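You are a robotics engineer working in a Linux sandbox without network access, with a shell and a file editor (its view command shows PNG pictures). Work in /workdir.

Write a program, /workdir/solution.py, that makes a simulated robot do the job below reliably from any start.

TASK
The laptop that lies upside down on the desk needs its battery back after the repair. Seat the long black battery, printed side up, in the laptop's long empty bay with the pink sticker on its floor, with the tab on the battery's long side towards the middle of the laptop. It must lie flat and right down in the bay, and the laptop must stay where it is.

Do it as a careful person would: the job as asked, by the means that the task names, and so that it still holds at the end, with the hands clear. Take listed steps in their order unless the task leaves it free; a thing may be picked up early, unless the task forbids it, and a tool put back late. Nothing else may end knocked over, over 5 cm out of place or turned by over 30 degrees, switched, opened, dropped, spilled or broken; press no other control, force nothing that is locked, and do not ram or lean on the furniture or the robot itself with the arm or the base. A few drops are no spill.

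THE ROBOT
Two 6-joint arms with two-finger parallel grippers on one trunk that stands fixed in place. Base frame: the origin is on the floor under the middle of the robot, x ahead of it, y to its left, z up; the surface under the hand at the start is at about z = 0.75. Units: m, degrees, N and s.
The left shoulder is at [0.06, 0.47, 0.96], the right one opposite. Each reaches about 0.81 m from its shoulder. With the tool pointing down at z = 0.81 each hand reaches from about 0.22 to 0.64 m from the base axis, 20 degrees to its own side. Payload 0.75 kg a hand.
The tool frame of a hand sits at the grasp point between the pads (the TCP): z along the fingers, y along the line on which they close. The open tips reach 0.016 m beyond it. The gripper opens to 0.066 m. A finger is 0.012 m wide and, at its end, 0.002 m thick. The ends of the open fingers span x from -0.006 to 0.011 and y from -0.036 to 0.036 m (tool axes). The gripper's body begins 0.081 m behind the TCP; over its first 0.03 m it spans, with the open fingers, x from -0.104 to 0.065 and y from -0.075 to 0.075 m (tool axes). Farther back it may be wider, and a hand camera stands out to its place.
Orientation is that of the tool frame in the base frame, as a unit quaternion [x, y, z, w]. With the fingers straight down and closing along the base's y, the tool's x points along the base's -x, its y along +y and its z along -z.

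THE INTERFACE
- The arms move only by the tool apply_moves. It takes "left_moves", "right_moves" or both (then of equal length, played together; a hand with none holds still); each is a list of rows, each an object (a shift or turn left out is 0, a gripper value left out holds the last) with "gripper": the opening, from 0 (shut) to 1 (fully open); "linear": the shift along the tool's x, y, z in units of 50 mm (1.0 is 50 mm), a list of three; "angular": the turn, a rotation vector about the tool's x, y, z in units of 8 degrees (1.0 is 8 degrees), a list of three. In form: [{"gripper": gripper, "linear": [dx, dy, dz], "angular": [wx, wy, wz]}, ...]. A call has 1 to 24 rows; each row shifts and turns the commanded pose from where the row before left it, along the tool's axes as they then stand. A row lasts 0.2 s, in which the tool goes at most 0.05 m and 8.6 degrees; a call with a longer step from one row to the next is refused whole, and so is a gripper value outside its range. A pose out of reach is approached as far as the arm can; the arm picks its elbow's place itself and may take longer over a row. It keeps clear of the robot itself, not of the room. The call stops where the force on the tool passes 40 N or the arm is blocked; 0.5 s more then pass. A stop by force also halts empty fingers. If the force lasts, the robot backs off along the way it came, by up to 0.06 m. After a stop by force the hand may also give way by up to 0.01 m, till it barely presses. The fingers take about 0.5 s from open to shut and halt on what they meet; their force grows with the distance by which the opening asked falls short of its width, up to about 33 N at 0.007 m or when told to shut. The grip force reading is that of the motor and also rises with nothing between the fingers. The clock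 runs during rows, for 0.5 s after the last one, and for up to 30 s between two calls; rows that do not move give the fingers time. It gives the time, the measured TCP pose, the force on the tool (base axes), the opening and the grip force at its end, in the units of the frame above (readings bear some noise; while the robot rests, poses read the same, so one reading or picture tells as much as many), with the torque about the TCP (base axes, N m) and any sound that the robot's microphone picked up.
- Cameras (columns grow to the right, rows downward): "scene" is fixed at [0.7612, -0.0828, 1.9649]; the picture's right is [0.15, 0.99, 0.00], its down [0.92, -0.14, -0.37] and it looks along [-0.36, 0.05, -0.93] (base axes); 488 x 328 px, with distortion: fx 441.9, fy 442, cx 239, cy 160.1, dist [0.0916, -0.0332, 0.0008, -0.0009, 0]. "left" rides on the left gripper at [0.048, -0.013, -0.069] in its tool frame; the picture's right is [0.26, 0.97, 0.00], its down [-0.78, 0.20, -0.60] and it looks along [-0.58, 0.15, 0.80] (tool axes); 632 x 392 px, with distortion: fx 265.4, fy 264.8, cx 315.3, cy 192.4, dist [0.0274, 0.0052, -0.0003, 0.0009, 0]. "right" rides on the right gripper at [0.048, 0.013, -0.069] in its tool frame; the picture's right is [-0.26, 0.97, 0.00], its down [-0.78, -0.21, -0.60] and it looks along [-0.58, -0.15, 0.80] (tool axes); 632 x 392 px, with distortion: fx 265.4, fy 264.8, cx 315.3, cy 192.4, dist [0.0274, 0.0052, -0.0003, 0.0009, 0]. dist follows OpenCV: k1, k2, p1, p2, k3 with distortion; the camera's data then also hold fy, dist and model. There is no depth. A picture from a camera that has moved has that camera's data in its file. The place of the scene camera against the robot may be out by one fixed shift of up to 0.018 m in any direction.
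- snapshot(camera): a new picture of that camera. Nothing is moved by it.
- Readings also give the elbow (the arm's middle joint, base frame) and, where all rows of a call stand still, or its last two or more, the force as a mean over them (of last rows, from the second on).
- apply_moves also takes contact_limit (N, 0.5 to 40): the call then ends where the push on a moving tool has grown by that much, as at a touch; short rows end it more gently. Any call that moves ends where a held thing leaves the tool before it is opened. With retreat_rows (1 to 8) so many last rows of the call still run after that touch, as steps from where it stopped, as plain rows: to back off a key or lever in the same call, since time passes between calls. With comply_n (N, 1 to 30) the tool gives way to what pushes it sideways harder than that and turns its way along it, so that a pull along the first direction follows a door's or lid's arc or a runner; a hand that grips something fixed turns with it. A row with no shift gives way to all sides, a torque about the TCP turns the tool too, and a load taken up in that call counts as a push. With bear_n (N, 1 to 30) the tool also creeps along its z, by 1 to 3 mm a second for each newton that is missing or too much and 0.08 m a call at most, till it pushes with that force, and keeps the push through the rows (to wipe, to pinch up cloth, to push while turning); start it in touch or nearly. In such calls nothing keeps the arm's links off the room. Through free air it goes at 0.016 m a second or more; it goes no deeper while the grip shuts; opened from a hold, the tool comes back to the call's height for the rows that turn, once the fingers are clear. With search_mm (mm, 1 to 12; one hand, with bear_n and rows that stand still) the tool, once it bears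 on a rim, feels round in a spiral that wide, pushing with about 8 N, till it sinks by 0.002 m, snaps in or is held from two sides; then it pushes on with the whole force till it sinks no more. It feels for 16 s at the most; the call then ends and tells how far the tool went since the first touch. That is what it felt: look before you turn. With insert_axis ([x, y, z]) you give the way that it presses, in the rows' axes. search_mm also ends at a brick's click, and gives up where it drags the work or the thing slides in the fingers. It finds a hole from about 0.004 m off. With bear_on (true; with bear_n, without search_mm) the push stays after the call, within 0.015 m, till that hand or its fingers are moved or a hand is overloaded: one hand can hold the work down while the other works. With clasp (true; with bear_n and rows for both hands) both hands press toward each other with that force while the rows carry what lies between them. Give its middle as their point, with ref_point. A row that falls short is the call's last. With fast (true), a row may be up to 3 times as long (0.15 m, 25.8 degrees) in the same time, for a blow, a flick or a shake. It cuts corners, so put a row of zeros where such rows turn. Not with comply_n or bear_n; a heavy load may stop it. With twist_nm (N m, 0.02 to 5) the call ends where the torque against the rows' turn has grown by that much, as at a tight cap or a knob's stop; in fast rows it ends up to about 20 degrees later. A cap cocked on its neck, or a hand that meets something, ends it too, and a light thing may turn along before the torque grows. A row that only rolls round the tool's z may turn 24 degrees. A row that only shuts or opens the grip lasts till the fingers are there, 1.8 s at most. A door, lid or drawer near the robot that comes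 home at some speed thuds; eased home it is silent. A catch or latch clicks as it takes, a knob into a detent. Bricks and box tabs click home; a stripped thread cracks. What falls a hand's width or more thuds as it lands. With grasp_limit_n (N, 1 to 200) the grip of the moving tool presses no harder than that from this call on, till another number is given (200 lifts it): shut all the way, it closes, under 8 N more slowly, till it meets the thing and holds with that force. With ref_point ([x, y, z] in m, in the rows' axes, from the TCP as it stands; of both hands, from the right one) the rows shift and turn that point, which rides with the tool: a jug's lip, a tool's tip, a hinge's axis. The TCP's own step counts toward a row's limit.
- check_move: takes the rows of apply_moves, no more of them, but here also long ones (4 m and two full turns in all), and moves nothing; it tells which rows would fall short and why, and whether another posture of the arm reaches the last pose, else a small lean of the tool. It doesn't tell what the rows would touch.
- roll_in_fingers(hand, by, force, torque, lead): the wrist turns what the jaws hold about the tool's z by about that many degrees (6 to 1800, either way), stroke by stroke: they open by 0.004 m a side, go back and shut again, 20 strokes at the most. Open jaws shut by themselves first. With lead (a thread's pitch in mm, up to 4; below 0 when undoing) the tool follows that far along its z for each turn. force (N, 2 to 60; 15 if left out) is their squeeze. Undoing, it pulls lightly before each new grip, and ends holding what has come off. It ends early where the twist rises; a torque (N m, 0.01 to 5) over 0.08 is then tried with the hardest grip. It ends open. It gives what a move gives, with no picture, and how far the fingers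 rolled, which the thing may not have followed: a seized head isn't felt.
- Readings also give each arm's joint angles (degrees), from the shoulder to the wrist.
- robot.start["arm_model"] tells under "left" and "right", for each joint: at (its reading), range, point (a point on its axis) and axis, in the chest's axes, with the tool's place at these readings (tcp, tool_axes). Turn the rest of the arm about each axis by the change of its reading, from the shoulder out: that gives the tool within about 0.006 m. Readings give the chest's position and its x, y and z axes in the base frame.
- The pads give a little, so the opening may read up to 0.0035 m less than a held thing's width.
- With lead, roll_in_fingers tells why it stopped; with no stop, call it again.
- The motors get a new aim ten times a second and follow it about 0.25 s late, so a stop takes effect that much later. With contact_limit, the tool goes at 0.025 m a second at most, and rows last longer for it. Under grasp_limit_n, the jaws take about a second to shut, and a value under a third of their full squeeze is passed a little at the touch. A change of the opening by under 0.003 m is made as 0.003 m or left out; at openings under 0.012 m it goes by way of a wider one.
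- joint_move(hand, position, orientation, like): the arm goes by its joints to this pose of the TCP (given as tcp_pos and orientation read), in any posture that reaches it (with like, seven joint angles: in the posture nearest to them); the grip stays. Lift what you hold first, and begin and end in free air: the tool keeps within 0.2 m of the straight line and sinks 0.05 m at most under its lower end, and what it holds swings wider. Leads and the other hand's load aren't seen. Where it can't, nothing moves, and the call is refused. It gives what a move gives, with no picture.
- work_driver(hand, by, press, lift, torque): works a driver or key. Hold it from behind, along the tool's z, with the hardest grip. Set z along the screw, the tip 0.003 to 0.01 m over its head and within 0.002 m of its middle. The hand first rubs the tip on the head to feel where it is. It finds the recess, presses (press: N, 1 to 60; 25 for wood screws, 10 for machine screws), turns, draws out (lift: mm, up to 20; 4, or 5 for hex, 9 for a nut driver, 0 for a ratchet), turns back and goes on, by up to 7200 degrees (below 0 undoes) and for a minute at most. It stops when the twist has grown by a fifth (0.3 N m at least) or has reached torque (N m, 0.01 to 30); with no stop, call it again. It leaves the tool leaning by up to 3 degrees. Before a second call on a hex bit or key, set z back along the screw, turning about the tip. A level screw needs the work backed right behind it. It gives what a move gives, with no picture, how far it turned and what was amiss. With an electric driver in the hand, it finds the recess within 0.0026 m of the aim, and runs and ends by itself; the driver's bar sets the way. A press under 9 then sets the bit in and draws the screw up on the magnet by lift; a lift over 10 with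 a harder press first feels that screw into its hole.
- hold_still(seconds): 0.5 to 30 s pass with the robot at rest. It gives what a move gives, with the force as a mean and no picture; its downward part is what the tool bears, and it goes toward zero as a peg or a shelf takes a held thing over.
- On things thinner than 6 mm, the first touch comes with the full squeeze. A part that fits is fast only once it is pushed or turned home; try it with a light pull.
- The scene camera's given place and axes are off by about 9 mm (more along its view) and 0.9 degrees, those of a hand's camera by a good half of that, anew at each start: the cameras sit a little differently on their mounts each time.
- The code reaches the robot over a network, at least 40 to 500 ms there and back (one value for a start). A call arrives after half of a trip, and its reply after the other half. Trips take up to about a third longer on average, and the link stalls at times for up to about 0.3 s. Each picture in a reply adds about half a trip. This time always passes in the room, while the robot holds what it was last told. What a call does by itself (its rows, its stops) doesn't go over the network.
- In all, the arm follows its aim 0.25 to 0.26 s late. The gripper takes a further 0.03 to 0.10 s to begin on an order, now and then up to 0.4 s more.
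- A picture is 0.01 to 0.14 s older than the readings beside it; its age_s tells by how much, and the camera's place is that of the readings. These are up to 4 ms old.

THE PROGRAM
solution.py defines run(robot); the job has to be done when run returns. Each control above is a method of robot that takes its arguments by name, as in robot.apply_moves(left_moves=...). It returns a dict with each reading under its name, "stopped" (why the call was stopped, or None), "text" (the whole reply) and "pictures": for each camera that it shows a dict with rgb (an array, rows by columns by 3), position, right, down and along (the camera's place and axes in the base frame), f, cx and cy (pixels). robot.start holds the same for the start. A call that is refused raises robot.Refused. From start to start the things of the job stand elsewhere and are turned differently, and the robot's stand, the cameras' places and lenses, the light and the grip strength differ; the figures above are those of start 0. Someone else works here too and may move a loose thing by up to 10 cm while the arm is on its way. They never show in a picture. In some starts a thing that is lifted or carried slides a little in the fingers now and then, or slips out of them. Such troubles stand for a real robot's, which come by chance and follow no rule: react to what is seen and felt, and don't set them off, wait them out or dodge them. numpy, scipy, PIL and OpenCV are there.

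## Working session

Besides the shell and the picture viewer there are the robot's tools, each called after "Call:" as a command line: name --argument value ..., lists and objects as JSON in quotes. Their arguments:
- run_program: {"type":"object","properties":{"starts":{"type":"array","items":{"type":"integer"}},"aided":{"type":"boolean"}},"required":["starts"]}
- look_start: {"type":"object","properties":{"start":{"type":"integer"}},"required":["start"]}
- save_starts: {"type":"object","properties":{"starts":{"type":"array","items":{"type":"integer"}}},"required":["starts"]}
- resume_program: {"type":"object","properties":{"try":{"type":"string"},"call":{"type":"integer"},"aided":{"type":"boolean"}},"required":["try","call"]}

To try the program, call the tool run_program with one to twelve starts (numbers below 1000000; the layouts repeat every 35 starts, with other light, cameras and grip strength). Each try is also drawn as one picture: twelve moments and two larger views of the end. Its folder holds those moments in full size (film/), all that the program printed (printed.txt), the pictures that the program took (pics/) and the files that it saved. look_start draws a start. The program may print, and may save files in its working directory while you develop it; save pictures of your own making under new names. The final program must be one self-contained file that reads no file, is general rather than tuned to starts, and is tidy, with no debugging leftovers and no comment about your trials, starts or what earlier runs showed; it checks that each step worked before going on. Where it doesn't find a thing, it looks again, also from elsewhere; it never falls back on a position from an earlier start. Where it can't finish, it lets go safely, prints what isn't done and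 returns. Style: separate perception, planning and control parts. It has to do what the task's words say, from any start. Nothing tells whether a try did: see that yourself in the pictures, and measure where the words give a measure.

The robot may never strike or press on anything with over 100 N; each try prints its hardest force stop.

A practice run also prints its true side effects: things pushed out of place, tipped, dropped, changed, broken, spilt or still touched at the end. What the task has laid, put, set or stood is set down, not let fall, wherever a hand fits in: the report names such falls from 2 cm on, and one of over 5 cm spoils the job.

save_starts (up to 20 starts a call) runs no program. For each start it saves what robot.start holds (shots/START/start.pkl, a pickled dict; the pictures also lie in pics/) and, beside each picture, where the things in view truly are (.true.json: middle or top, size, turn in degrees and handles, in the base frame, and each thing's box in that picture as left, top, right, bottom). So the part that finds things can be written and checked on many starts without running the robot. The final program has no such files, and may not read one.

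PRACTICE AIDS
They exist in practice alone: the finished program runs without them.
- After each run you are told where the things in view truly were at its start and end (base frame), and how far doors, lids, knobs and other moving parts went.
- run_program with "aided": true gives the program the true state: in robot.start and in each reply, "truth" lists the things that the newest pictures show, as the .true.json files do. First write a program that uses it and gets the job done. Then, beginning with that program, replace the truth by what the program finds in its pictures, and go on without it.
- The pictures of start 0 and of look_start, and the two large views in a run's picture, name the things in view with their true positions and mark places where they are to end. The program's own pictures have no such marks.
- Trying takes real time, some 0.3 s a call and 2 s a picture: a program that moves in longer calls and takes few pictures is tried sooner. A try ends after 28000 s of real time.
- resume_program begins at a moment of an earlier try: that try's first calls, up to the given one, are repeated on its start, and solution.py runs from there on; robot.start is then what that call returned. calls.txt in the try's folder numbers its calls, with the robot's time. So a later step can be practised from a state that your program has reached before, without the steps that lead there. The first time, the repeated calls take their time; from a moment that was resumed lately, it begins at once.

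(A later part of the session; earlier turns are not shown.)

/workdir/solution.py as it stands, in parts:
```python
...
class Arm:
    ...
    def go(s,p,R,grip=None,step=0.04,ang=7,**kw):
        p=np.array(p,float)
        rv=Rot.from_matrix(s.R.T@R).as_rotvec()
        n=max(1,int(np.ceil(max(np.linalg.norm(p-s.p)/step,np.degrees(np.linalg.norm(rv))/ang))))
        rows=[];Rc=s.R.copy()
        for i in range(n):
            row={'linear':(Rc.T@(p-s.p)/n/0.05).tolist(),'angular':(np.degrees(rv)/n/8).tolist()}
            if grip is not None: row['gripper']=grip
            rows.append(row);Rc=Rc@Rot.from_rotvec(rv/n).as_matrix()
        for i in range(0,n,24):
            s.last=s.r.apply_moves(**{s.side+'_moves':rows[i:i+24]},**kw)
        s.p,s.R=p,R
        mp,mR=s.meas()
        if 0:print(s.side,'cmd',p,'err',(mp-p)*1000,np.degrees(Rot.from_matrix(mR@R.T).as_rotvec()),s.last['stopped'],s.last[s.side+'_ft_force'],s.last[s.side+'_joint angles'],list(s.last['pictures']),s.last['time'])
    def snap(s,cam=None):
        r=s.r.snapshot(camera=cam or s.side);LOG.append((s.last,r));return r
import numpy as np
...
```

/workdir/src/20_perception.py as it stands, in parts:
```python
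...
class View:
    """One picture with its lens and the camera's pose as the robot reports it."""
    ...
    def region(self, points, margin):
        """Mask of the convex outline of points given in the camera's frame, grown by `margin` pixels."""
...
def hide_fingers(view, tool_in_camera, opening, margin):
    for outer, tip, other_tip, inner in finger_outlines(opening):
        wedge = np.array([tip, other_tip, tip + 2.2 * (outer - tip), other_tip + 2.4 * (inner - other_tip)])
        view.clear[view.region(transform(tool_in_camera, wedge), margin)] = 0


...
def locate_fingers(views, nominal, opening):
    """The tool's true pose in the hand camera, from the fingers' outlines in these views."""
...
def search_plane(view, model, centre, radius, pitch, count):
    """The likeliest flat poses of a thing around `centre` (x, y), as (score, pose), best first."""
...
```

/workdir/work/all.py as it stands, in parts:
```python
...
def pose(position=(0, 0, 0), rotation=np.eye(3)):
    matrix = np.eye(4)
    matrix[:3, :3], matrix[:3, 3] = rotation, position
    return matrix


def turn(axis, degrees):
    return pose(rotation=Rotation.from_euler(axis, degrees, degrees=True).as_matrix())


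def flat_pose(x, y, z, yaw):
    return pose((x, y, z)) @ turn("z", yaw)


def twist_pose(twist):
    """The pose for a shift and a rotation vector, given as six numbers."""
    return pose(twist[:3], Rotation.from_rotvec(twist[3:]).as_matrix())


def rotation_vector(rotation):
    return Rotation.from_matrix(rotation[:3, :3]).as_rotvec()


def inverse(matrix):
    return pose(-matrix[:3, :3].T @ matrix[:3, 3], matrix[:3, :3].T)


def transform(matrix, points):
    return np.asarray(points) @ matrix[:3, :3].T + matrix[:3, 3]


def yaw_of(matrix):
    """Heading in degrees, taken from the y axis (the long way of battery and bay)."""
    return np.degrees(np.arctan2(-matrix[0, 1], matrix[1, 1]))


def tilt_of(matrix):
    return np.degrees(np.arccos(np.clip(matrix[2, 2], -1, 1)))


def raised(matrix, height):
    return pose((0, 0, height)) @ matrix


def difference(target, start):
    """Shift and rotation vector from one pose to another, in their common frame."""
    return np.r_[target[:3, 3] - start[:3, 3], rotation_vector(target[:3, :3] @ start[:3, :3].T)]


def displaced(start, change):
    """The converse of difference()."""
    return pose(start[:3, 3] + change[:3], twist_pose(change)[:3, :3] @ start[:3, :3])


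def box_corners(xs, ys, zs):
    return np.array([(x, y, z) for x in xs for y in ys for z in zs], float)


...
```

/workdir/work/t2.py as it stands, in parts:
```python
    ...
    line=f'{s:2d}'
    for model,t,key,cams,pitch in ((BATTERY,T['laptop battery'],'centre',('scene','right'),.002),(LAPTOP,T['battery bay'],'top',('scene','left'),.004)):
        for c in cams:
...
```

```bash
cd /workdir; cat > src/30_control.py <<'E'
# =============================================================================
# Control
# =============================================================================

class Setback(Exception):
    """A step did not work; the job looks at how things lie and tries again."""


class Kinematics:
    """An arm's six moving joints, from the model that the robot gives."""
    MOVING = [0, 1, 3, 4, 5, 6]
    SHOULDER, ELBOW, ROLL = 1, 2, 5

    def __init__(self, model, chest):
        self.rest = np.radians(model["at"])[self.MOVING]
        self.limits = np.radians(model["range"])[self.MOVING] + np.radians([5, -5])
        self.limits[self.ELBOW, 0] = np.radians(32)             # stay short of full stretch
        self.points = transform(chest, model["point"])[self.MOVING]
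        axes = np.array(model["axis"])[self.MOVING] @ chest[:3, :3].T
        self.axes = axes / np.linalg.norm(axes, axis=1, keepdims=True)
        self.rest_tool = chest @ pose(model["tcp"], Rotation.from_matrix(np.transpose(model["tool_axes"])).as_matrix())
        self.shoulder = self.points[self.SHOULDER]

    def forward(self, joints):
        """The tool's pose and its Jacobian."""
        chain, axes, points = np.eye(4), [], []
        rotations = Rotation.from_rotvec(self.axes * (joints - self.rest)[:, None]).as_matrix()
        for axis, point, rotation in zip(self.axes, self.points, rotations):
            axes.append(chain[:3, :3] @ axis)
            points.append(transform(chain, point))
            chain = chain @ pose(point - rotation @ point, rotation)
        tool = chain @ self.rest_tool
        return tool, np.hstack([np.cross(axes, tool[:3, 3] - points), axes]).T

    def follow(self, target, joints):
        """The joints nearest to `joints` that bring the tool to `target`, and whether they do."""
        joints = joints.copy()
        for _ in range(30):
            tool, jacobian = self.forward(joints)
            error = difference(target, tool)
            if np.abs(error).max() < 1e-6:
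                return joints, True
            step = np.linalg.solve(jacobian.T @ jacobian + 1e-5 * np.eye(6), jacobian.T @ error)
            joints += step * min(1.0, 0.4 / np.abs(step).max())
        return joints, False

    def solve(self, target):
        """Joints within the limits for a pose, in the posture that the arm started in; else None."""
        seed = self.rest.copy()
        headings = [np.arctan2(*(each[:2, 3] - self.shoulder[:2])[::-1]) for each in (target, self.rest_tool)]
        seed[0] += self.axes[0, 2] * (headings[0] - headings[1])
        tool, jacobian = self.forward(seed)
        seed[self.ROLL] += difference(target, tool)[3:] @ jacobian[3:, self.ROLL]
        joints, reached = self.follow(target, seed)
        joints = (joints + np.pi) % (2 * np.pi) - np.pi
        return joints if reached and np.all((joints > self.limits[:, 0]) & (joints < self.limits[:, 1])) else None


class Lag:
    """How far each joint comes to rest from its aim, learned as the arm moves.

    The shoulder has so much friction that it needs one figure for each direction.
    """
    STILL = np.radians(0.04)

    def __init__(self):
        self.joints = np.zeros(6)
        self.shoulder = {1: np.radians(-0.7), -1: np.radians(1.6)}

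    def direction(self, change):
        shoulder = change[Kinematics.SHOULDER]
        return int(np.sign(shoulder)) if abs(shoulder) > self.STILL else 0

    def expected(self, direction):
        lag = self.joints.copy()
        lag[Kinematics.SHOULDER] = self.shoulder.get(direction, np.mean(list(self.shoulder.values())))
        return lag

    def learn(self, observed, direction):
        surprise = np.clip(0.6 * (observed - self.expected(direction)), -0.015, 0.015)
        self.joints += surprise
        if direction:
            self.shoulder[direction] += surprise[Kinematics.SHOULDER]


class Hand:
    """One arm with its gripper and camera.

    The motors misread the tool's tilt and height.  Poses that this class takes
    and gives are corrected for that, by what level() last learned from a picture.
    """
    OPEN_WIDTH = 0.066
    MAX_ROWS, ROW_SHIFT, ROW_TURN = 24, 0.05, np.radians(8)

    def __init__(self, robot, side):
        self.robot, self.side, self.reading = robot, side, robot.start
        chest = pose(robot.start["chest position"], np.transpose(robot.start["chest axes"]))
        self.arm = Kinematics(robot.start["arm_model"][side], chest)
        self.lag = Lag()
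        self.misreading = np.zeros(6)
        self.holding = False
        self._take(robot.start)
        self.aim = self.read
        self.first_view = View(robot.start["pictures"][side])
        self.nominal_mount = inverse(self.first_view.pose) @ self.read
        self.finger_views = []
        self._prepare(self.first_view, calibrate=True)

    # ----- State

    def _take(self, reading):
        self.reading = reading
        self.read = pose(reading[f"{self.side}_tcp_pos"],
                         Rotation.from_quat(reading[f"{self.side}_orientation"]).as_matrix())

    @property
    def tool(self):
        return displaced(self.read, self.misreading)

    @property
    def opening(self):
        return self.reading[f"{self.side}_grip_width"]

    def _joints(self):
        return self.arm.follow(self.read, np.radians(self.reading[f"{self.side}_joint angles"])[self.arm.MOVING])[0]

    def joints_for(self, target):
        return self.arm.solve(displaced(target, -self.misreading))

    def reaches(self, *targets):
        return all(self.joints_for(target) is not None for target in targets)

    # ----- Camera

    def look(self, calibrate=False):
        """A new picture; with `calibrate`, the open fingers in it also refine the camera's mount."""
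        view = View(self.robot.snapshot(camera=self.side)["pictures"][self.side])
        self.read = view.pose @ self.nominal_mount
        return self._prepare(view, calibrate)

    def _prepare(self, view, calibrate):
        if calibrate and self.opening > self.OPEN_WIDTH - 2 * MM or not self.finger_views:
            self.finger_views = self.finger_views[-3:] + [view]
            self.mount = locate_fingers(self.finger_views, self.nominal_mount, self.opening)
        view.pose = self.tool @ inverse(self.mount)
        hide_fingers(view, self.mount, self.opening, 5)
        return view

    def level(self, view, fit, model):
        """Learn the misreading from a thing that lies flat on the desk."""
        up = (view.pose @ fit.in_camera)[:3, 2]
        righting = twist_pose(np.r_[0, 0, 0, np.cross(up, (0, 0, 1))])
        self.misreading[3:] = rotation_vector(righting @ twist_pose(self.misreading))
        self.misreading[2] += model.height - (self.tool @ inverse(self.mount) @ fit.in_camera)[2, 3]
        view.pose = self.tool @ inverse(self.mount)

    # ----- Motion

    def move(self, target, pace=20 * MM):
        """Go straight to a pose, by at most `pace` a row."""
        goal = displaced(target, -self.misreading)
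        start_joints, goal_joints = self._joints(), self.arm.solve(goal)
        if goal_joints is None:
            raise Setback(f"the {self.side} arm can't reach the next pose")
        shift = goal[:3, 3] - self.read[:3, 3]
        swing = np.abs(goal_joints - start_joints).max()
        count = int(max(np.linalg.norm(shift) / pace, swing / np.radians(pace / MM / 4.5))) + 1
        aims, joints, direction = [], start_joints, 0
        for share in np.arange(1, count + 1) / count:
            blend = start_joints + share * (goal_joints - start_joints)
            waypoint = pose(self.read[:3, 3] + share * shift, self.arm.forward(blend)[0][:3, :3])
            previous, joints = joints, self.arm.follow(waypoint, blend)[0]
            direction = self.lag.direction((joints - previous) * count)
            aims.append(self.arm.forward(joints - self.lag.expected(direction))[0])
        self._run(self._rows(aims))
        self.lag.learn(self._joints() - (joints - self.lag.expected(direction)), direction)

    def settle(self, target, tolerance=1.5 * MM, pace=20 * MM):
        """Go to a pose and correct until the readings agree with it."""
        for _ in range(6):
            self.move(target, pace)
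            miss = difference(target, self.tool)
            if np.linalg.norm(miss[:3]) < tolerance and np.linalg.norm(miss[3:]) < 8 * tolerance:
                break

    def set_grip(self, opening):
        self.holding = False
        self._run([{"gripper": opening}] * 2)

    def _rows(self, aims):
        rows = []
        for aim in aims:
            change = difference(aim, self.aim)
            parts = int(max(np.linalg.norm(change[:3]) / self.ROW_SHIFT, np.linalg.norm(change[3:]) / self.ROW_TURN)) + 1
            for _ in range(parts):
                linear, angular = change.reshape(2, 3) @ self.aim[:3, :3] / parts
                rows.append({"linear": (linear / self.ROW_SHIFT).tolist(), "angular": (angular / self.ROW_TURN).tolist()})
                self.aim = displaced(self.aim, change / parts)
        return rows

    def _run(self, rows, **options):
        for first in range(0, len(rows), self.MAX_ROWS):
            self._take(self.robot.apply_moves(**{f"{self.side}_moves": rows[first:first + self.MAX_ROWS]}, **options))
            stopped = self.reading["stopped"]
            dropped = self.holding and self.opening < np.ptp(BATTERY_X) - 14 * MM
            if stopped or dropped:
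                self.aim, self.lag = self.read, Lag()
                raise Setback("the battery slipped out of the fingers" if dropped else f"a move was stopped: {stopped}")


E
cat > src/40_planning.py <<'E'
# =============================================================================
# Planning
# =============================================================================

TOOL_DOWN = pose(rotation=np.diag([-1.0, 1.0, -1.0]))
GRIP_DEPTH = 10.5 * MM          # tips below the printed face: on the tab, yet clear of the lower third
CARRY_HEIGHT = LAPTOP.height + BATTERY_THICKNESS + 14 * MM      # of the battery's printed face
TRAVEL_HEIGHT = DESK_HEIGHT + 0.11                              # of an empty hand
LOOK_HEIGHT = 0.11


def grip_pose(end=1, lean=0):
    """The tool in the battery's frame, closing across tab and back edge at the centre of mass.

    The camera is over the +y or -y `end`; `lean` tips the tool along the battery.
    """
    return (pose((np.mean(BATTERY_X), -0.7 * MM, -GRIP_DEPTH)) @ turn("z", -90 * end) @ TOOL_DOWN
            @ turn("y", lean) @ pose(-FINGERTIPS))


SEATING_GRIP = grip_pose()      # from here the camera sees the lettering and the laptop's landmarks at once


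def at_height(thing, height):
    return flat_pose(*thing[:2, 3], height, yaw_of(thing))


def can_handle(hand, battery, grip):
    """Whether the hand reaches the battery where it lies and at carrying height, with room to correct."""
    return hand.reaches(*(each @ turn("z", yaw) @ grip for yaw in (-6, 6)
                          for each in (battery, at_height(battery, CARRY_HEIGHT))))


def within_reach(hand, tool, pivot):
    """The pose, leaned about `pivot` towards the hand's shoulder as far as it takes; else None."""
    inward = np.cross((0, 0, 1), hand.arm.shoulder - pivot)
    for lean in np.radians(np.arange(0, 50, 6)):
        leaning = pose(pivot) @ twist_pose(np.r_[0, 0, 0, lean * inward / np.linalg.norm(inward)]) @ pose(-pivot)
        if hand.reaches(leaning @ tool):
            return leaning @ tool
    return None


def viewpoint(hand, thing, grips, height=LOOK_HEIGHT):
    """A pose from which the hand's camera looks at a thing, above the first of these grips that will do."""
    for grip in grips:
        tool = within_reach(hand, raised(at_height(thing, thing[2, 3]) @ grip, height), thing[:3, 3])
        if tool is not None:
            return tool
    return None


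def nearest_hand(hands, thing):
    return min(hands, key=lambda hand: np.linalg.norm(hand.arm.shoulder[:2] - thing[:2, 3]))


def parking_pose(hand):
    x, y = hand.arm.shoulder[:2]
    return pose((x + 0.27, 0.92 * y, DESK_HEIGHT + 0.24)) @ TOOL_DOWN


def relay_spots(bay, giver, taker):
    """Places beside the laptop where one hand can lay the battery for the other, best first."""
    spots = []
    for gap in (0.07, 0.06, 0.085):
        for along in np.arange(-0.25, 0.3, 0.01):
            spot = at_height(bay @ pose((LAPTOP_X[0] - gap - np.mean(BATTERY_X), along, 0)), BATTERY.height)
            stretch = max(np.linalg.norm(hand.arm.shoulder[:2] - spot[:2, 3]) for hand in (giver, taker))
            spots.append((stretch + 2 * abs(gap - 0.07), spot))
    spots.sort(key=lambda each: each[0])
    return [spot for _, spot in spots[:20] if can_handle(taker, spot, SEATING_GRIP)]


def plan_relay(giver, taker, battery, spot):
    """The giver's grip and the battery's pose on the spot; None if the giver can't do it."""
    for lean in (0, 8, 15, -8, 22, -15):
        for half_turn in (0, 180):
            for end in (1, -1):
                grip, goal = grip_pose(end, lean), spot @ turn("z", half_turn)
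                if (can_handle(giver, battery, grip) and can_handle(giver, goal, grip)
                        and can_handle(taker, goal, SEATING_GRIP)):
                    return grip, goal
    return None


def misalignment(battery_in_bay):
    """How far the battery's underside is off centre at its worst corner, across and along the bay,
    and the heights of its lowest and highest corner over the rim."""
    corners = box_corners((-22.5 * MM, 22.5 * MM), BATTERY_Y, [-BATTERY_THICKNESS])
    placed = transform(battery_in_bay, corners)
    across, along = np.abs(placed - corners).max(0)[:2]
    return across, along, placed[:, 2].min(), placed[:, 2].max()


def is_in_bay(battery_in_bay):
    across, along, _, highest = misalignment(battery_in_bay)
    return across < 2.5 * MM and along < 3 * MM and highest < -3 * MM


def is_seated(battery_in_bay):
    return is_in_bay(battery_in_bay) and misalignment(battery_in_bay)[3] < -BAY_DEPTH + 1.5 * MM


E
cat > src/50_job.py <<'E'
# =============================================================================
# The job
# =============================================================================

class Job:
    ATTEMPTS = 12

    def __init__(self, robot):
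        self.robot = robot
        self.hands = [Hand(robot, "left"), Hand(robot, "right")]
        self.overview = [View(robot.start["pictures"]["scene"])] + [hand.first_view for hand in self.hands]
        self.bay = None             # pose of the bay
        self.seater = None          # the hand that reaches the bay
        self.battery = None         # pose of the battery, where it was last seen
        self.spot = None            # where one hand lays the battery for the other

    def run(self):
        """Work until the battery is seen to be seated; returns what isn't done, or None."""
        trouble = "the battery isn't seated"
        for _ in range(self.ATTEMPTS):
            try:
                if self.advance():
                    return None
            except Setback as setback:
                trouble = str(setback)
                print(f"Setback: {trouble}.")
                self.recover()
        return trouble

    def advance(self):
        """Look at how the battery lies and do the next thing; True once it is seated."""
        if self.bay is None:
            self.find_laptop()
        hand = self.find_battery()
        if is_in_bay(inverse(self.bay) @ self.battery):
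            return self.press_home()
        if hand is self.seater:
            self.pick_up(hand, SEATING_GRIP)
            self.lower_into_bay()
            return self.press_home()
        self.relay(hand)
        return False

    # ----- Getting about

    def clear_off(self, hand):
        if hand.tool[2, 3] < TRAVEL_HEIGHT - 0.02:
            tool = hand.tool
            hand.move(within_reach(hand, raised(tool, TRAVEL_HEIGHT - tool[2, 3]), tool[:3, 3]))

    def park(self, hand):
        if np.linalg.norm(hand.tool[:3, 3] - parking_pose(hand)[:3, 3]) > 0.04:
            self.clear_off(hand)
            hand.move(parking_pose(hand), pace=35 * MM)

    def travel(self, hand, target):
        """Take an empty hand to a pose well above the desk, with the other hand out of its way."""
        for other in self.hands:
            if other is not hand:
                self.park(other)
        if np.linalg.norm(target[:2, 3] - hand.tool[:2, 3]) > 0.02:
            self.clear_off(hand)
        hand.move(target, pace=35 * MM)

    def recover(self):
        for hand in self.hands:
            if hand.opening < hand.OPEN_WIDTH - 2 * MM:
                hand.set_grip(1)
            self.clear_off(hand)

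    # ----- Finding things

    def overviews(self):
        """Wide views, ever more thorough: those at hand, the scene with the arms aside, then sweeps."""
        if self.overview:
            yield self.overview
        self.overview = None
        for hand in self.hands:
            self.park(hand)
        yield [View(self.robot.snapshot(camera="scene")["pictures"]["scene"])]
        for x, heading in ((0.3, 0), (0.45, 0), (0.42, 70), (0.42, -70)):
            for hand in self.hands:
                place = flat_pose(x, 0.35 * hand.arm.shoulder[1], DESK_HEIGHT, heading)
                tool = viewpoint(hand, place, [TOOL_DOWN], 0.22)
                if tool is not None:
                    self.travel(hand, tool)
                    yield [hand.look()]

    def candidates(self, model, pitch):
        for views in self.overviews():
            found = [each for view in views for each in search_plane(view, model, WORK_CENTRE, WORK_RADIUS, pitch, 2)]
            tried = []
            for score, guess in sorted(found, key=lambda each: -each[0]):
                if score > 0.62 and all(np.linalg.norm(guess[:2, 3] - each) > 0.06 for each in tried):
                    tried.append(guess[:2, 3])
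                    yield guess

    def find_laptop(self):
        for guess in self.candidates(LAPTOP, 4 * MM):
            hand = nearest_hand(self.hands, guess)
            tool = viewpoint(hand, guess @ pose((0.025, 0.03, 0)), [SEATING_GRIP, grip_pose(-1)])
            if tool is None:
                continue
            self.travel(hand, tool)
            view = hand.look(calibrate=True)
            fit = find_near(view, LAPTOP, guess)
            if fit:
                hand.level(view, fit, LAPTOP)
                self.seater, self.bay = hand, view.pose @ fit.in_camera
                return
        raise Setback("the laptop wasn't found")

    def battery_guesses(self):
        if self.battery is not None:
            yield self.battery
        yield from self.candidates(BATTERY, 2 * MM)

    def hand_for(self, battery):
        if can_handle(self.seater, battery, SEATING_GRIP):
            return self.seater
        return next(hand for hand in self.hands if hand is not self.seater)

    def find_battery(self):
        """Get a close look at the battery with the hand that is to take it; returns that hand."""
        for guess in self.battery_guesses():
            hand = self.hand_for(guess)
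            tool = viewpoint(hand, guess, [SEATING_GRIP, grip_pose(-1)])
            if tool is None:
                continue
            self.travel(hand, tool)
            if self.sight_battery(hand, guess, calibrate=True):
                self.overview = None
                return self.hand_for(self.battery)
        self.battery = None
        raise Setback("the battery wasn't found")

    def sight_battery(self, hand, guess, calibrate=False):
        view = hand.look(calibrate)
        fit = find_near(view, BATTERY, guess)
        if fit:
            seen = view.pose @ fit.in_camera
            if tilt_of(seen) < 9 and abs(seen[2, 3] - BATTERY.height) < 0.02 and not touches_laptop(seen, self.bay):
                hand.level(view, fit, BATTERY)
            self.battery = view.pose @ fit.in_camera
        return fit is not None

    # ----- Handling the battery

    def pick_up(self, hand, grip):
        """Home in on the battery by sight, grip it and lift it to carrying height."""
        if np.linalg.norm(difference(raised(self.battery @ grip, LOOK_HEIGHT), hand.tool) * (1, 1, 0, 0.1, 0.1, 0.1)) > 0.04:
            self.travel(hand, viewpoint(hand, self.battery, [grip]))
        for height, tolerance in ((45 * MM, 8 * MM), (17 * MM, 2 * MM), (0, 1.5 * MM)):
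            for _ in range(5):
                hand.settle(self.battery @ raised(grip, height), tolerance / 1.5)
                if not self.sight_battery(hand, self.battery, calibrate=height > 20 * MM):
                    raise Setback("the battery went out of sight")
                miss = difference(self.battery @ raised(grip, height), hand.tool)
                if np.linalg.norm(miss[:3]) < tolerance and np.linalg.norm(miss[3:]) < 15 * tolerance:
                    break
                if np.linalg.norm(miss[:3]) > max(tolerance, 12 * MM) and height < 20 * MM:
                    raise Setback("the battery has been moved")
            else:
                raise Setback("the hand didn't come to rest over the battery")
        hand.set_grip(0)
        if abs(hand.opening - np.ptp(BATTERY_X)) > 4.5 * MM:
            raise Setback("the fingers didn't close on the battery's tab")
        hand.holding = True
        self.held = inverse(hand.tool) @ self.battery
        self.carry(hand, raised(self.battery, CARRY_HEIGHT - self.battery[2, 3]))
        self.check_grip(hand)

    def carry(self, hand, battery, pace=15 * MM):
        try:
            hand.move(battery @ inverse(self.held), pace)
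        finally:
            self.battery = hand.tool @ self.held

    def check_grip(self, hand):
        """See how the battery sits in the fingers; returns the view."""
        view = hand.look()
        fit = find_held(view, hand.mount @ self.held)
        if fit is None:
            raise Setback("the battery isn't seen in the fingers")
        self.held = inverse(hand.mount) @ fit.in_camera
        self.battery = hand.tool @ self.held
        hide_battery(view, fit.in_camera)
        return view

    def choose_spot(self, giver):
        spots = relay_spots(self.bay, giver, self.seater)
        if not spots:
            raise Setback("there is no place that both hands reach")
        return spots[0]

    def relay(self, giver):
        """Lay the battery where the seating hand reaches it."""
        if self.spot is None:
            self.spot = self.choose_spot(giver)
        plan = plan_relay(giver, self.seater, self.battery, self.spot)
        if plan is None:
            raise Setback("the battery is out of reach")
        grip, goal = plan
        self.pick_up(giver, grip)
        self.carry(giver, at_height(goal, CARRY_HEIGHT))
        self.check_grip(giver)
        self.carry(giver, raised(goal, 8 * MM))
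        self.carry(giver, raised(goal, -2 * MM), pace=4 * MM)
        giver.set_grip(1)
        self.battery = goal
        self.clear_off(giver)

    def sight_bay(self, view):
        fit = fit_model(view, LAPTOP, inverse(view.pose) @ self.bay, (10, 4, 3)) or find_near(view, LAPTOP, self.bay)
        if fit is None:
            raise Setback("the laptop went out of sight")
        self.seater.level(view, fit, LAPTOP)
        self.bay = view.pose @ fit.in_camera

    def lower_into_bay(self):
        """Steer the held battery into the bay by sight, and let go once the bay's walls guide it."""
        hand = self.seater
        self.carry(hand, at_height(self.bay, CARRY_HEIGHT))
        for _ in range(60):
            self.sight_bay(self.check_grip(hand))
            self.battery = hand.tool @ self.held
            in_bay = inverse(self.bay) @ self.battery
            across, along, lowest, highest = misalignment(in_bay)
            if is_in_bay(in_bay) and highest < -4.5 * MM:
                hand.set_grip(1)
                return
            if across < 0.7 * MM and along < 1.0 * MM and lowest < 4 * MM or highest < -1.5 * MM:
                gap = -6 * MM
            else:
                gap = 2 * MM if lowest < 9 * MM else 6 * MM
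            self.carry(hand, self.bay @ pose((0, 0, BATTERY_THICKNESS + gap)), pace=3 * MM)
        raise Setback("the battery didn't go into the bay")

    def inspect(self):
        """The battery's pose in the bay, seen from just above it with open fingers."""
        hand = self.seater
        hand.move(self.bay @ raised(SEATED @ SEATING_GRIP, 35 * MM))
        view = hand.look()
        fit = find_near(view, BATTERY, self.bay @ SEATED)
        if fit is None:
            raise Setback("the battery isn't seen in the bay")
        hide_battery(view, fit.in_camera)
        self.sight_bay(view)
        self.battery = view.pose @ fit.in_camera
        return inverse(self.bay) @ self.battery

    def press_home(self):
        return is_seated(self.inspect())


def run(robot):
    job = Job(robot)
    trouble = job.run()
    for hand in job.hands:
        job.park(hand)
    print(f"Not done: {trouble}." if trouble else "The battery is seated in its bay.")
E
cat >> src/20_perception.py <<'E'
def find_near(view, model, guess):
    """Fit a thing that should be at or near `guess` (base frame)."""
    to_camera = inverse(view.pose)
    fit = fit_model(view, model, to_camera @ guess)
    if fit:
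        return fit
    for score, rough in search_plane(view, model, guess[:2, 3], 0.14, 1.5 * MM, 2):
        fit = fit_model(view, model, to_camera @ rough) if score > 0.5 else None
        if fit:
            return fit
    return None


def find_held(view, guess):
    """Fit the battery between the fingers, near its last pose in the camera."""
    return fit_model(view, BATTERY, guess, (10, 4, 3)) or fit_model(view, BATTERY, guess, (24, 16, 10, 4, 3))


def hide_battery(view, in_camera):
    outline = box_corners(BATTERY_X, np.linspace(*BATTERY_Y, 12), (-BATTERY_THICKNESS, 0))
    view.clear[view.region(transform(in_camera, outline), 3)] = 0


E
cat >> src/40_planning.py <<'E'
WORK_CENTRE, WORK_RADIUS = np.array([0.45, 0.0]), 0.38


def touches_laptop(battery, bay):
    outline = box_corners(BATTERY_X, np.linspace(*BATTERY_Y, 15), [0])
    x, y, _ = transform(inverse(bay) @ battery, outline).T
    return np.any((x > LAPTOP_X[0]) & (x < LAPTOP_X[1]) & (y > LAPTOP_Y[0]) & (y < LAPTOP_Y[1]))


E
cat > work/dev.py <<'E'


# ---- development wrapper (not part of the final program)
import pickle as _pk, sys as _sys, traceback as _tb
np.set_printoptions(precision=1, suppress=True, linewidth=200)
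_LOG = open('dev.txt', 'w'); _REC = []
def _p(*a): print(*a, file=_LOG, flush=True)
def _tw(d): return np.r_[d[:3] * 1e3, np.degrees(d[3:])]
class _Robot:
    def __init__(s, r): s._r = r; s.start = r.start; s.Refused = r.Refused; s.n = 0
    def __getattr__(s, k):
        f = getattr(s._r, k)
        def g(**kw):
            out = f(**kw); s.n += 1
            if out.get('stopped'): _p('   STOPPED', out['stopped'], '|', out['text'][:300].replace('\n', '; '))
            for l in out['text'].split('\n'):
                if 'sound' in l or 'heard' in l or 'click' in l or 'thud' in l: _p('   SOUND', l)
            if 'truth' in out and k == 'snapshot':
                _p('   truth', [(t['name'][-7:], t['centre'], t['yaw'], t['tilt']) for t in out['truth'] if t['name'] in ('laptop', 'laptop battery')])
            return out
        return g
def _wrap(cls, name, after=None, before=None):
    f = getattr(cls, name)
    def g(s, *a, **k):
        st = before(s, *a, **k) if before else None
        out = f(s, *a, **k)
        if after: after(s, out, st, *a, **k)
        return out
    setattr(cls, name, g)
_wrap(Hand, 'move', lambda s, o, st, t, *a, **k: _p(f' #{s.robot.n} {s.side[0]} to', t[:3, 3] * 1e3, 'miss', _tw(difference(s.tool, t)), 'F', s.reading[s.side + '_ft_force'], 'lag', np.degrees(list(s.lag.shoulder.values())), 't', s.reading['time']))
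_wrap(Hand, 'set_grip', lambda s, o, st, g: _p(f' #{s.robot.n} grip', g, s.opening, s.reading[s.side + '_gripper_force']))
_wrap(Hand, 'look', lambda s, o, st, *a, **k: _REC.append((s.robot.n, s.side, o.rgb, o.lens, o.distortion, o.pose.copy(), s.mount.copy(), s.opening)))
_wrap(Job, 'sight_battery', lambda s, o, st, h, *a, **k: _p(f' #{s.robot.n} bat', o, s.battery is not None and (s.battery[:3, 3] * 1e3, round(yaw_of(s.battery), 1)), 'misread', _tw(h.misreading), 'mount', (h.mount - h.nominal_mount)[:3, 3] * 1e3))
_wrap(Job, 'check_grip', lambda s, o, st, h: _p(f' #{s.robot.n} held', _tw(difference(s.held @ SEATING_GRIP, np.eye(4))), h.opening))
_wrap(Job, 'sight_bay', lambda s, o, st, v: s.seater.holding and _p('   IN BAY', _tw(difference(inverse(s.bay) @ s.seater.tool @ s.held, np.eye(4))), np.array(misalignment(inverse(s.bay) @ s.seater.tool @ s.held)) * 1e3, 'bay', s.bay[:3, 3] * 1e3, 'misread', _tw(s.seater.misreading)))
_wrap(Job, 'inspect', lambda s, o, st: _p('   INSPECT', _tw(difference(o, np.eye(4))), np.array(misalignment(o)) * 1e3))
for _n in ('find_laptop', 'find_battery', 'pick_up', 'relay', 'lower_into_bay', 'press_home', 'recover'):
    _wrap(Job, _n, before=lambda s, *a, _n=_n, **k: _p('==', _n))
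_fit0 = fit_model
def fit_model(view, model, guess, *a):
    f = _fit0(view, model, guess, *a)
    _p('     fit', 'B' if model is BATTERY else 'L', f and (f.marks, round(f.share, 2), _tw(difference(inverse(guess) @ f.in_camera, np.eye(4))))); return f
_run0 = run
def run(robot):
    try: _run0(_Robot(robot))
    except Exception: _p(_tb.format_exc()); raise
    finally: _pk.dump(_REC, open('rec.pkl', 'wb'))
E
cat > work/build.sh <<'E'
#!/bin/bash
cd /workdir; cat src/*.py > solution.py; [ "$1" = dev ] && cat work/dev.py >> solution.py; python3 -c "import ast;ast.parse(open('solution.py').read())"; wc -l solution.py
E
chmod +x work/build.sh; work/build.sh dev
```

```text
1194 solution.py
```

Call:
run_program --starts '[0]' --aided true

```text
start 0: the program ran to its end; ended at 303 s after 320 calls; force stops 8, the hardest at 44 N; side effects: none; picture: runs/007_start0/film.png
truly, at the start (base frame, m): laptop battery middle [0.452, -0.169, 0.759], turned -61.0 degrees; battery bay top [0.43, 0.128, 0.766], turned -90.0 degrees; case screw middle [0.406, 0.011, 0.777], turned -90.0 degrees; memory clip on the battery side middle [0.48, 0.17, 0.777], slid to 0.0 (shut 0.0, open 0.004); battery lock slider middle [0.461, 0.225, 0.777], slid to 0.0 (shut 0.0, open 0.006); blue memory module middle [0.515, 0.16, 0.775], turned -90.0 degrees; laptop middle [0.52, 0.168, 0.771], turned -90.0 degrees; cross head screwdriver middle [0.524, -0.35, 0.758], turned -90.0 degrees; laptop lid middle [0.52, 0.167, 0.754], turned to -0.0 degrees (shut 0.0, open 130.0); white antenna wire middle [0.574, 0.162, 0.782]; black antenna wire middle [0.578, 0.165, 0.782]; brown notebook cover middle [0.636, -0.435, 0.765], turned to -0.0 degrees (shut 0.0, open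 180.0); brown notebook middle [0.636, -0.435, 0.761], turned -78.0 degrees; usb charger middle [0.704, -0.238, 0.764], turned 124.0 degrees; white usb plug middle [0.742, -0.213, 0.764], turned 124.0 degrees
truly, at the end (base frame, m): laptop battery middle [0.435, 0.128, 0.782], turned -90.0 degrees; battery bay top [0.43, 0.127, 0.766], turned -90.0 degrees; cross head screwdriver middle [0.524, -0.35, 0.758], turned -90.0 degrees; memory clip on the battery side middle [0.48, 0.17, 0.777], slid to 0.0 (shut 0.0, open 0.004); laptop middle [0.52, 0.167, 0.771], turned -90.0 degrees; brown notebook cover middle [0.636, -0.435, 0.765], turned to -0.0 degrees (shut 0.0, open 180.0); brown notebook middle [0.636, -0.435, 0.761], turned -78.0 degrees; blue memory module middle [0.515, 0.159, 0.775], turned -90.0 degrees; laptop lid middle [0.52, 0.167, 0.754], turned to -0.0 degrees (shut 0.0, open 130.0); memory clip on the disk side middle [0.55, 0.17, 0.777], slid to 0.0 (shut 0.0, open 0.004); white antenna wire middle [0.575, 0.162, 0.782]; black antenna wire middle [0.579, 0.165, 0.782]; green notebook cover middle [0.689, -0.485, 0.757], turned to -0.0 degrees (shut 0.0, open 180.0); green notebook middle [0.689, -0.485, 0.753], turned -94.0 degrees
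truly, parts that move: memory clip on the battery side slides from 0 (shut) to 4 (open) mm: 0 at the start, 0 to 0 on the way, 0 at the end; battery lock slider slides from 0 (shut) to 6 (open) mm: 0 at the start, 0 to 0 on the way, 0 at the end; laptop lid turns from 0 (shut) to 130 (open) degrees: -0 at the start, -0 to -0 on the way, -0 at the end; brown notebook cover turns from 0 (shut) to 180 (open) degrees: -0 at the start, -0 to -0 on the way, -0 at the end; green notebook cover turns from 0 (shut) to 180 (open) degrees: -0 at the start, -0 to -0 on the way, -0 at the end; memory clip on the disk side slides from 0 (shut) to 4 (open) mm: 0 at the start, 0 to 0 on the way, 0 at the end
Setback: the hand didn't come to rest over the battery.
Setback: a move was stopped: stopped in row 1 (left hand): the force on the tool passed its limit at 40 N (the readings are from after the stop); the commanded pose is now the measured one.
Setback: a move was stopped: stopped in row 1 (left hand): the force on the tool passed its limit at 40 N (the readings are from after the stop); the commanded pose is now the measured one.
Setback: a move was stopped: stopped in row 1 (left hand): the force on the tool passed its limit at 40 N (the readings are from after the stop); the commanded pose is now the measured one.
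Setback: a move was stopped: stopped in row 1 (left hand): the force on the tool passed its limit at 40 N (the readings are from after the stop); the commanded pose is now the measured one.
Setback: a move was stopped: stopped in row 1 (left hand): the force on the tool passed its limit at 44 N (the readings are from after the stop); the commanded pose is now the measured one.
Setback: a move was stopped: stopped in row 1 (left hand): the force on the tool passed its limit at 40 N (the readings are from after the stop); the commanded pose is now the measured one.
Setback: a move was stopped: stopped in row 1 (left hand): the force on the tool passed its limit at 40 N (the readings are from after the stop); the commanded pose is now the measured one.
Setback: a move was stopped: stopped in row 1 (left hand): the force on the tool passed its limit at 40 N (the readings are from after the stop); the commanded pose is now the measured one.
Not done: a move was stopped: stopped in row 1 (left hand): the force on the tool passed its limit at 40 N (the readings are from after the stop); the commanded pose is now the measured one.
```

```bash
cd /workdir; ls; ls runs; wc -l src/*; cat work/build.sh
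```

```text
pics
runs
shots
solution.py
src
start0
work
003_start0
004_start0
005_start25
006_start0
007_start0
   77 src/00_head.py
  200 src/10_models.py
  287 src/20_perception.py
  210 src/30_control.py
  112 src/40_planning.py
  261 src/50_job.py
 1147 total
#!/bin/bash
cd /workdir; cat src/*.py > solution.py; [ "$1" = dev ] && cat work/dev.py >> solution.py; python3 -c "import ast;ast.parse(open('solution.py').read())"; wc -l solution.py
```

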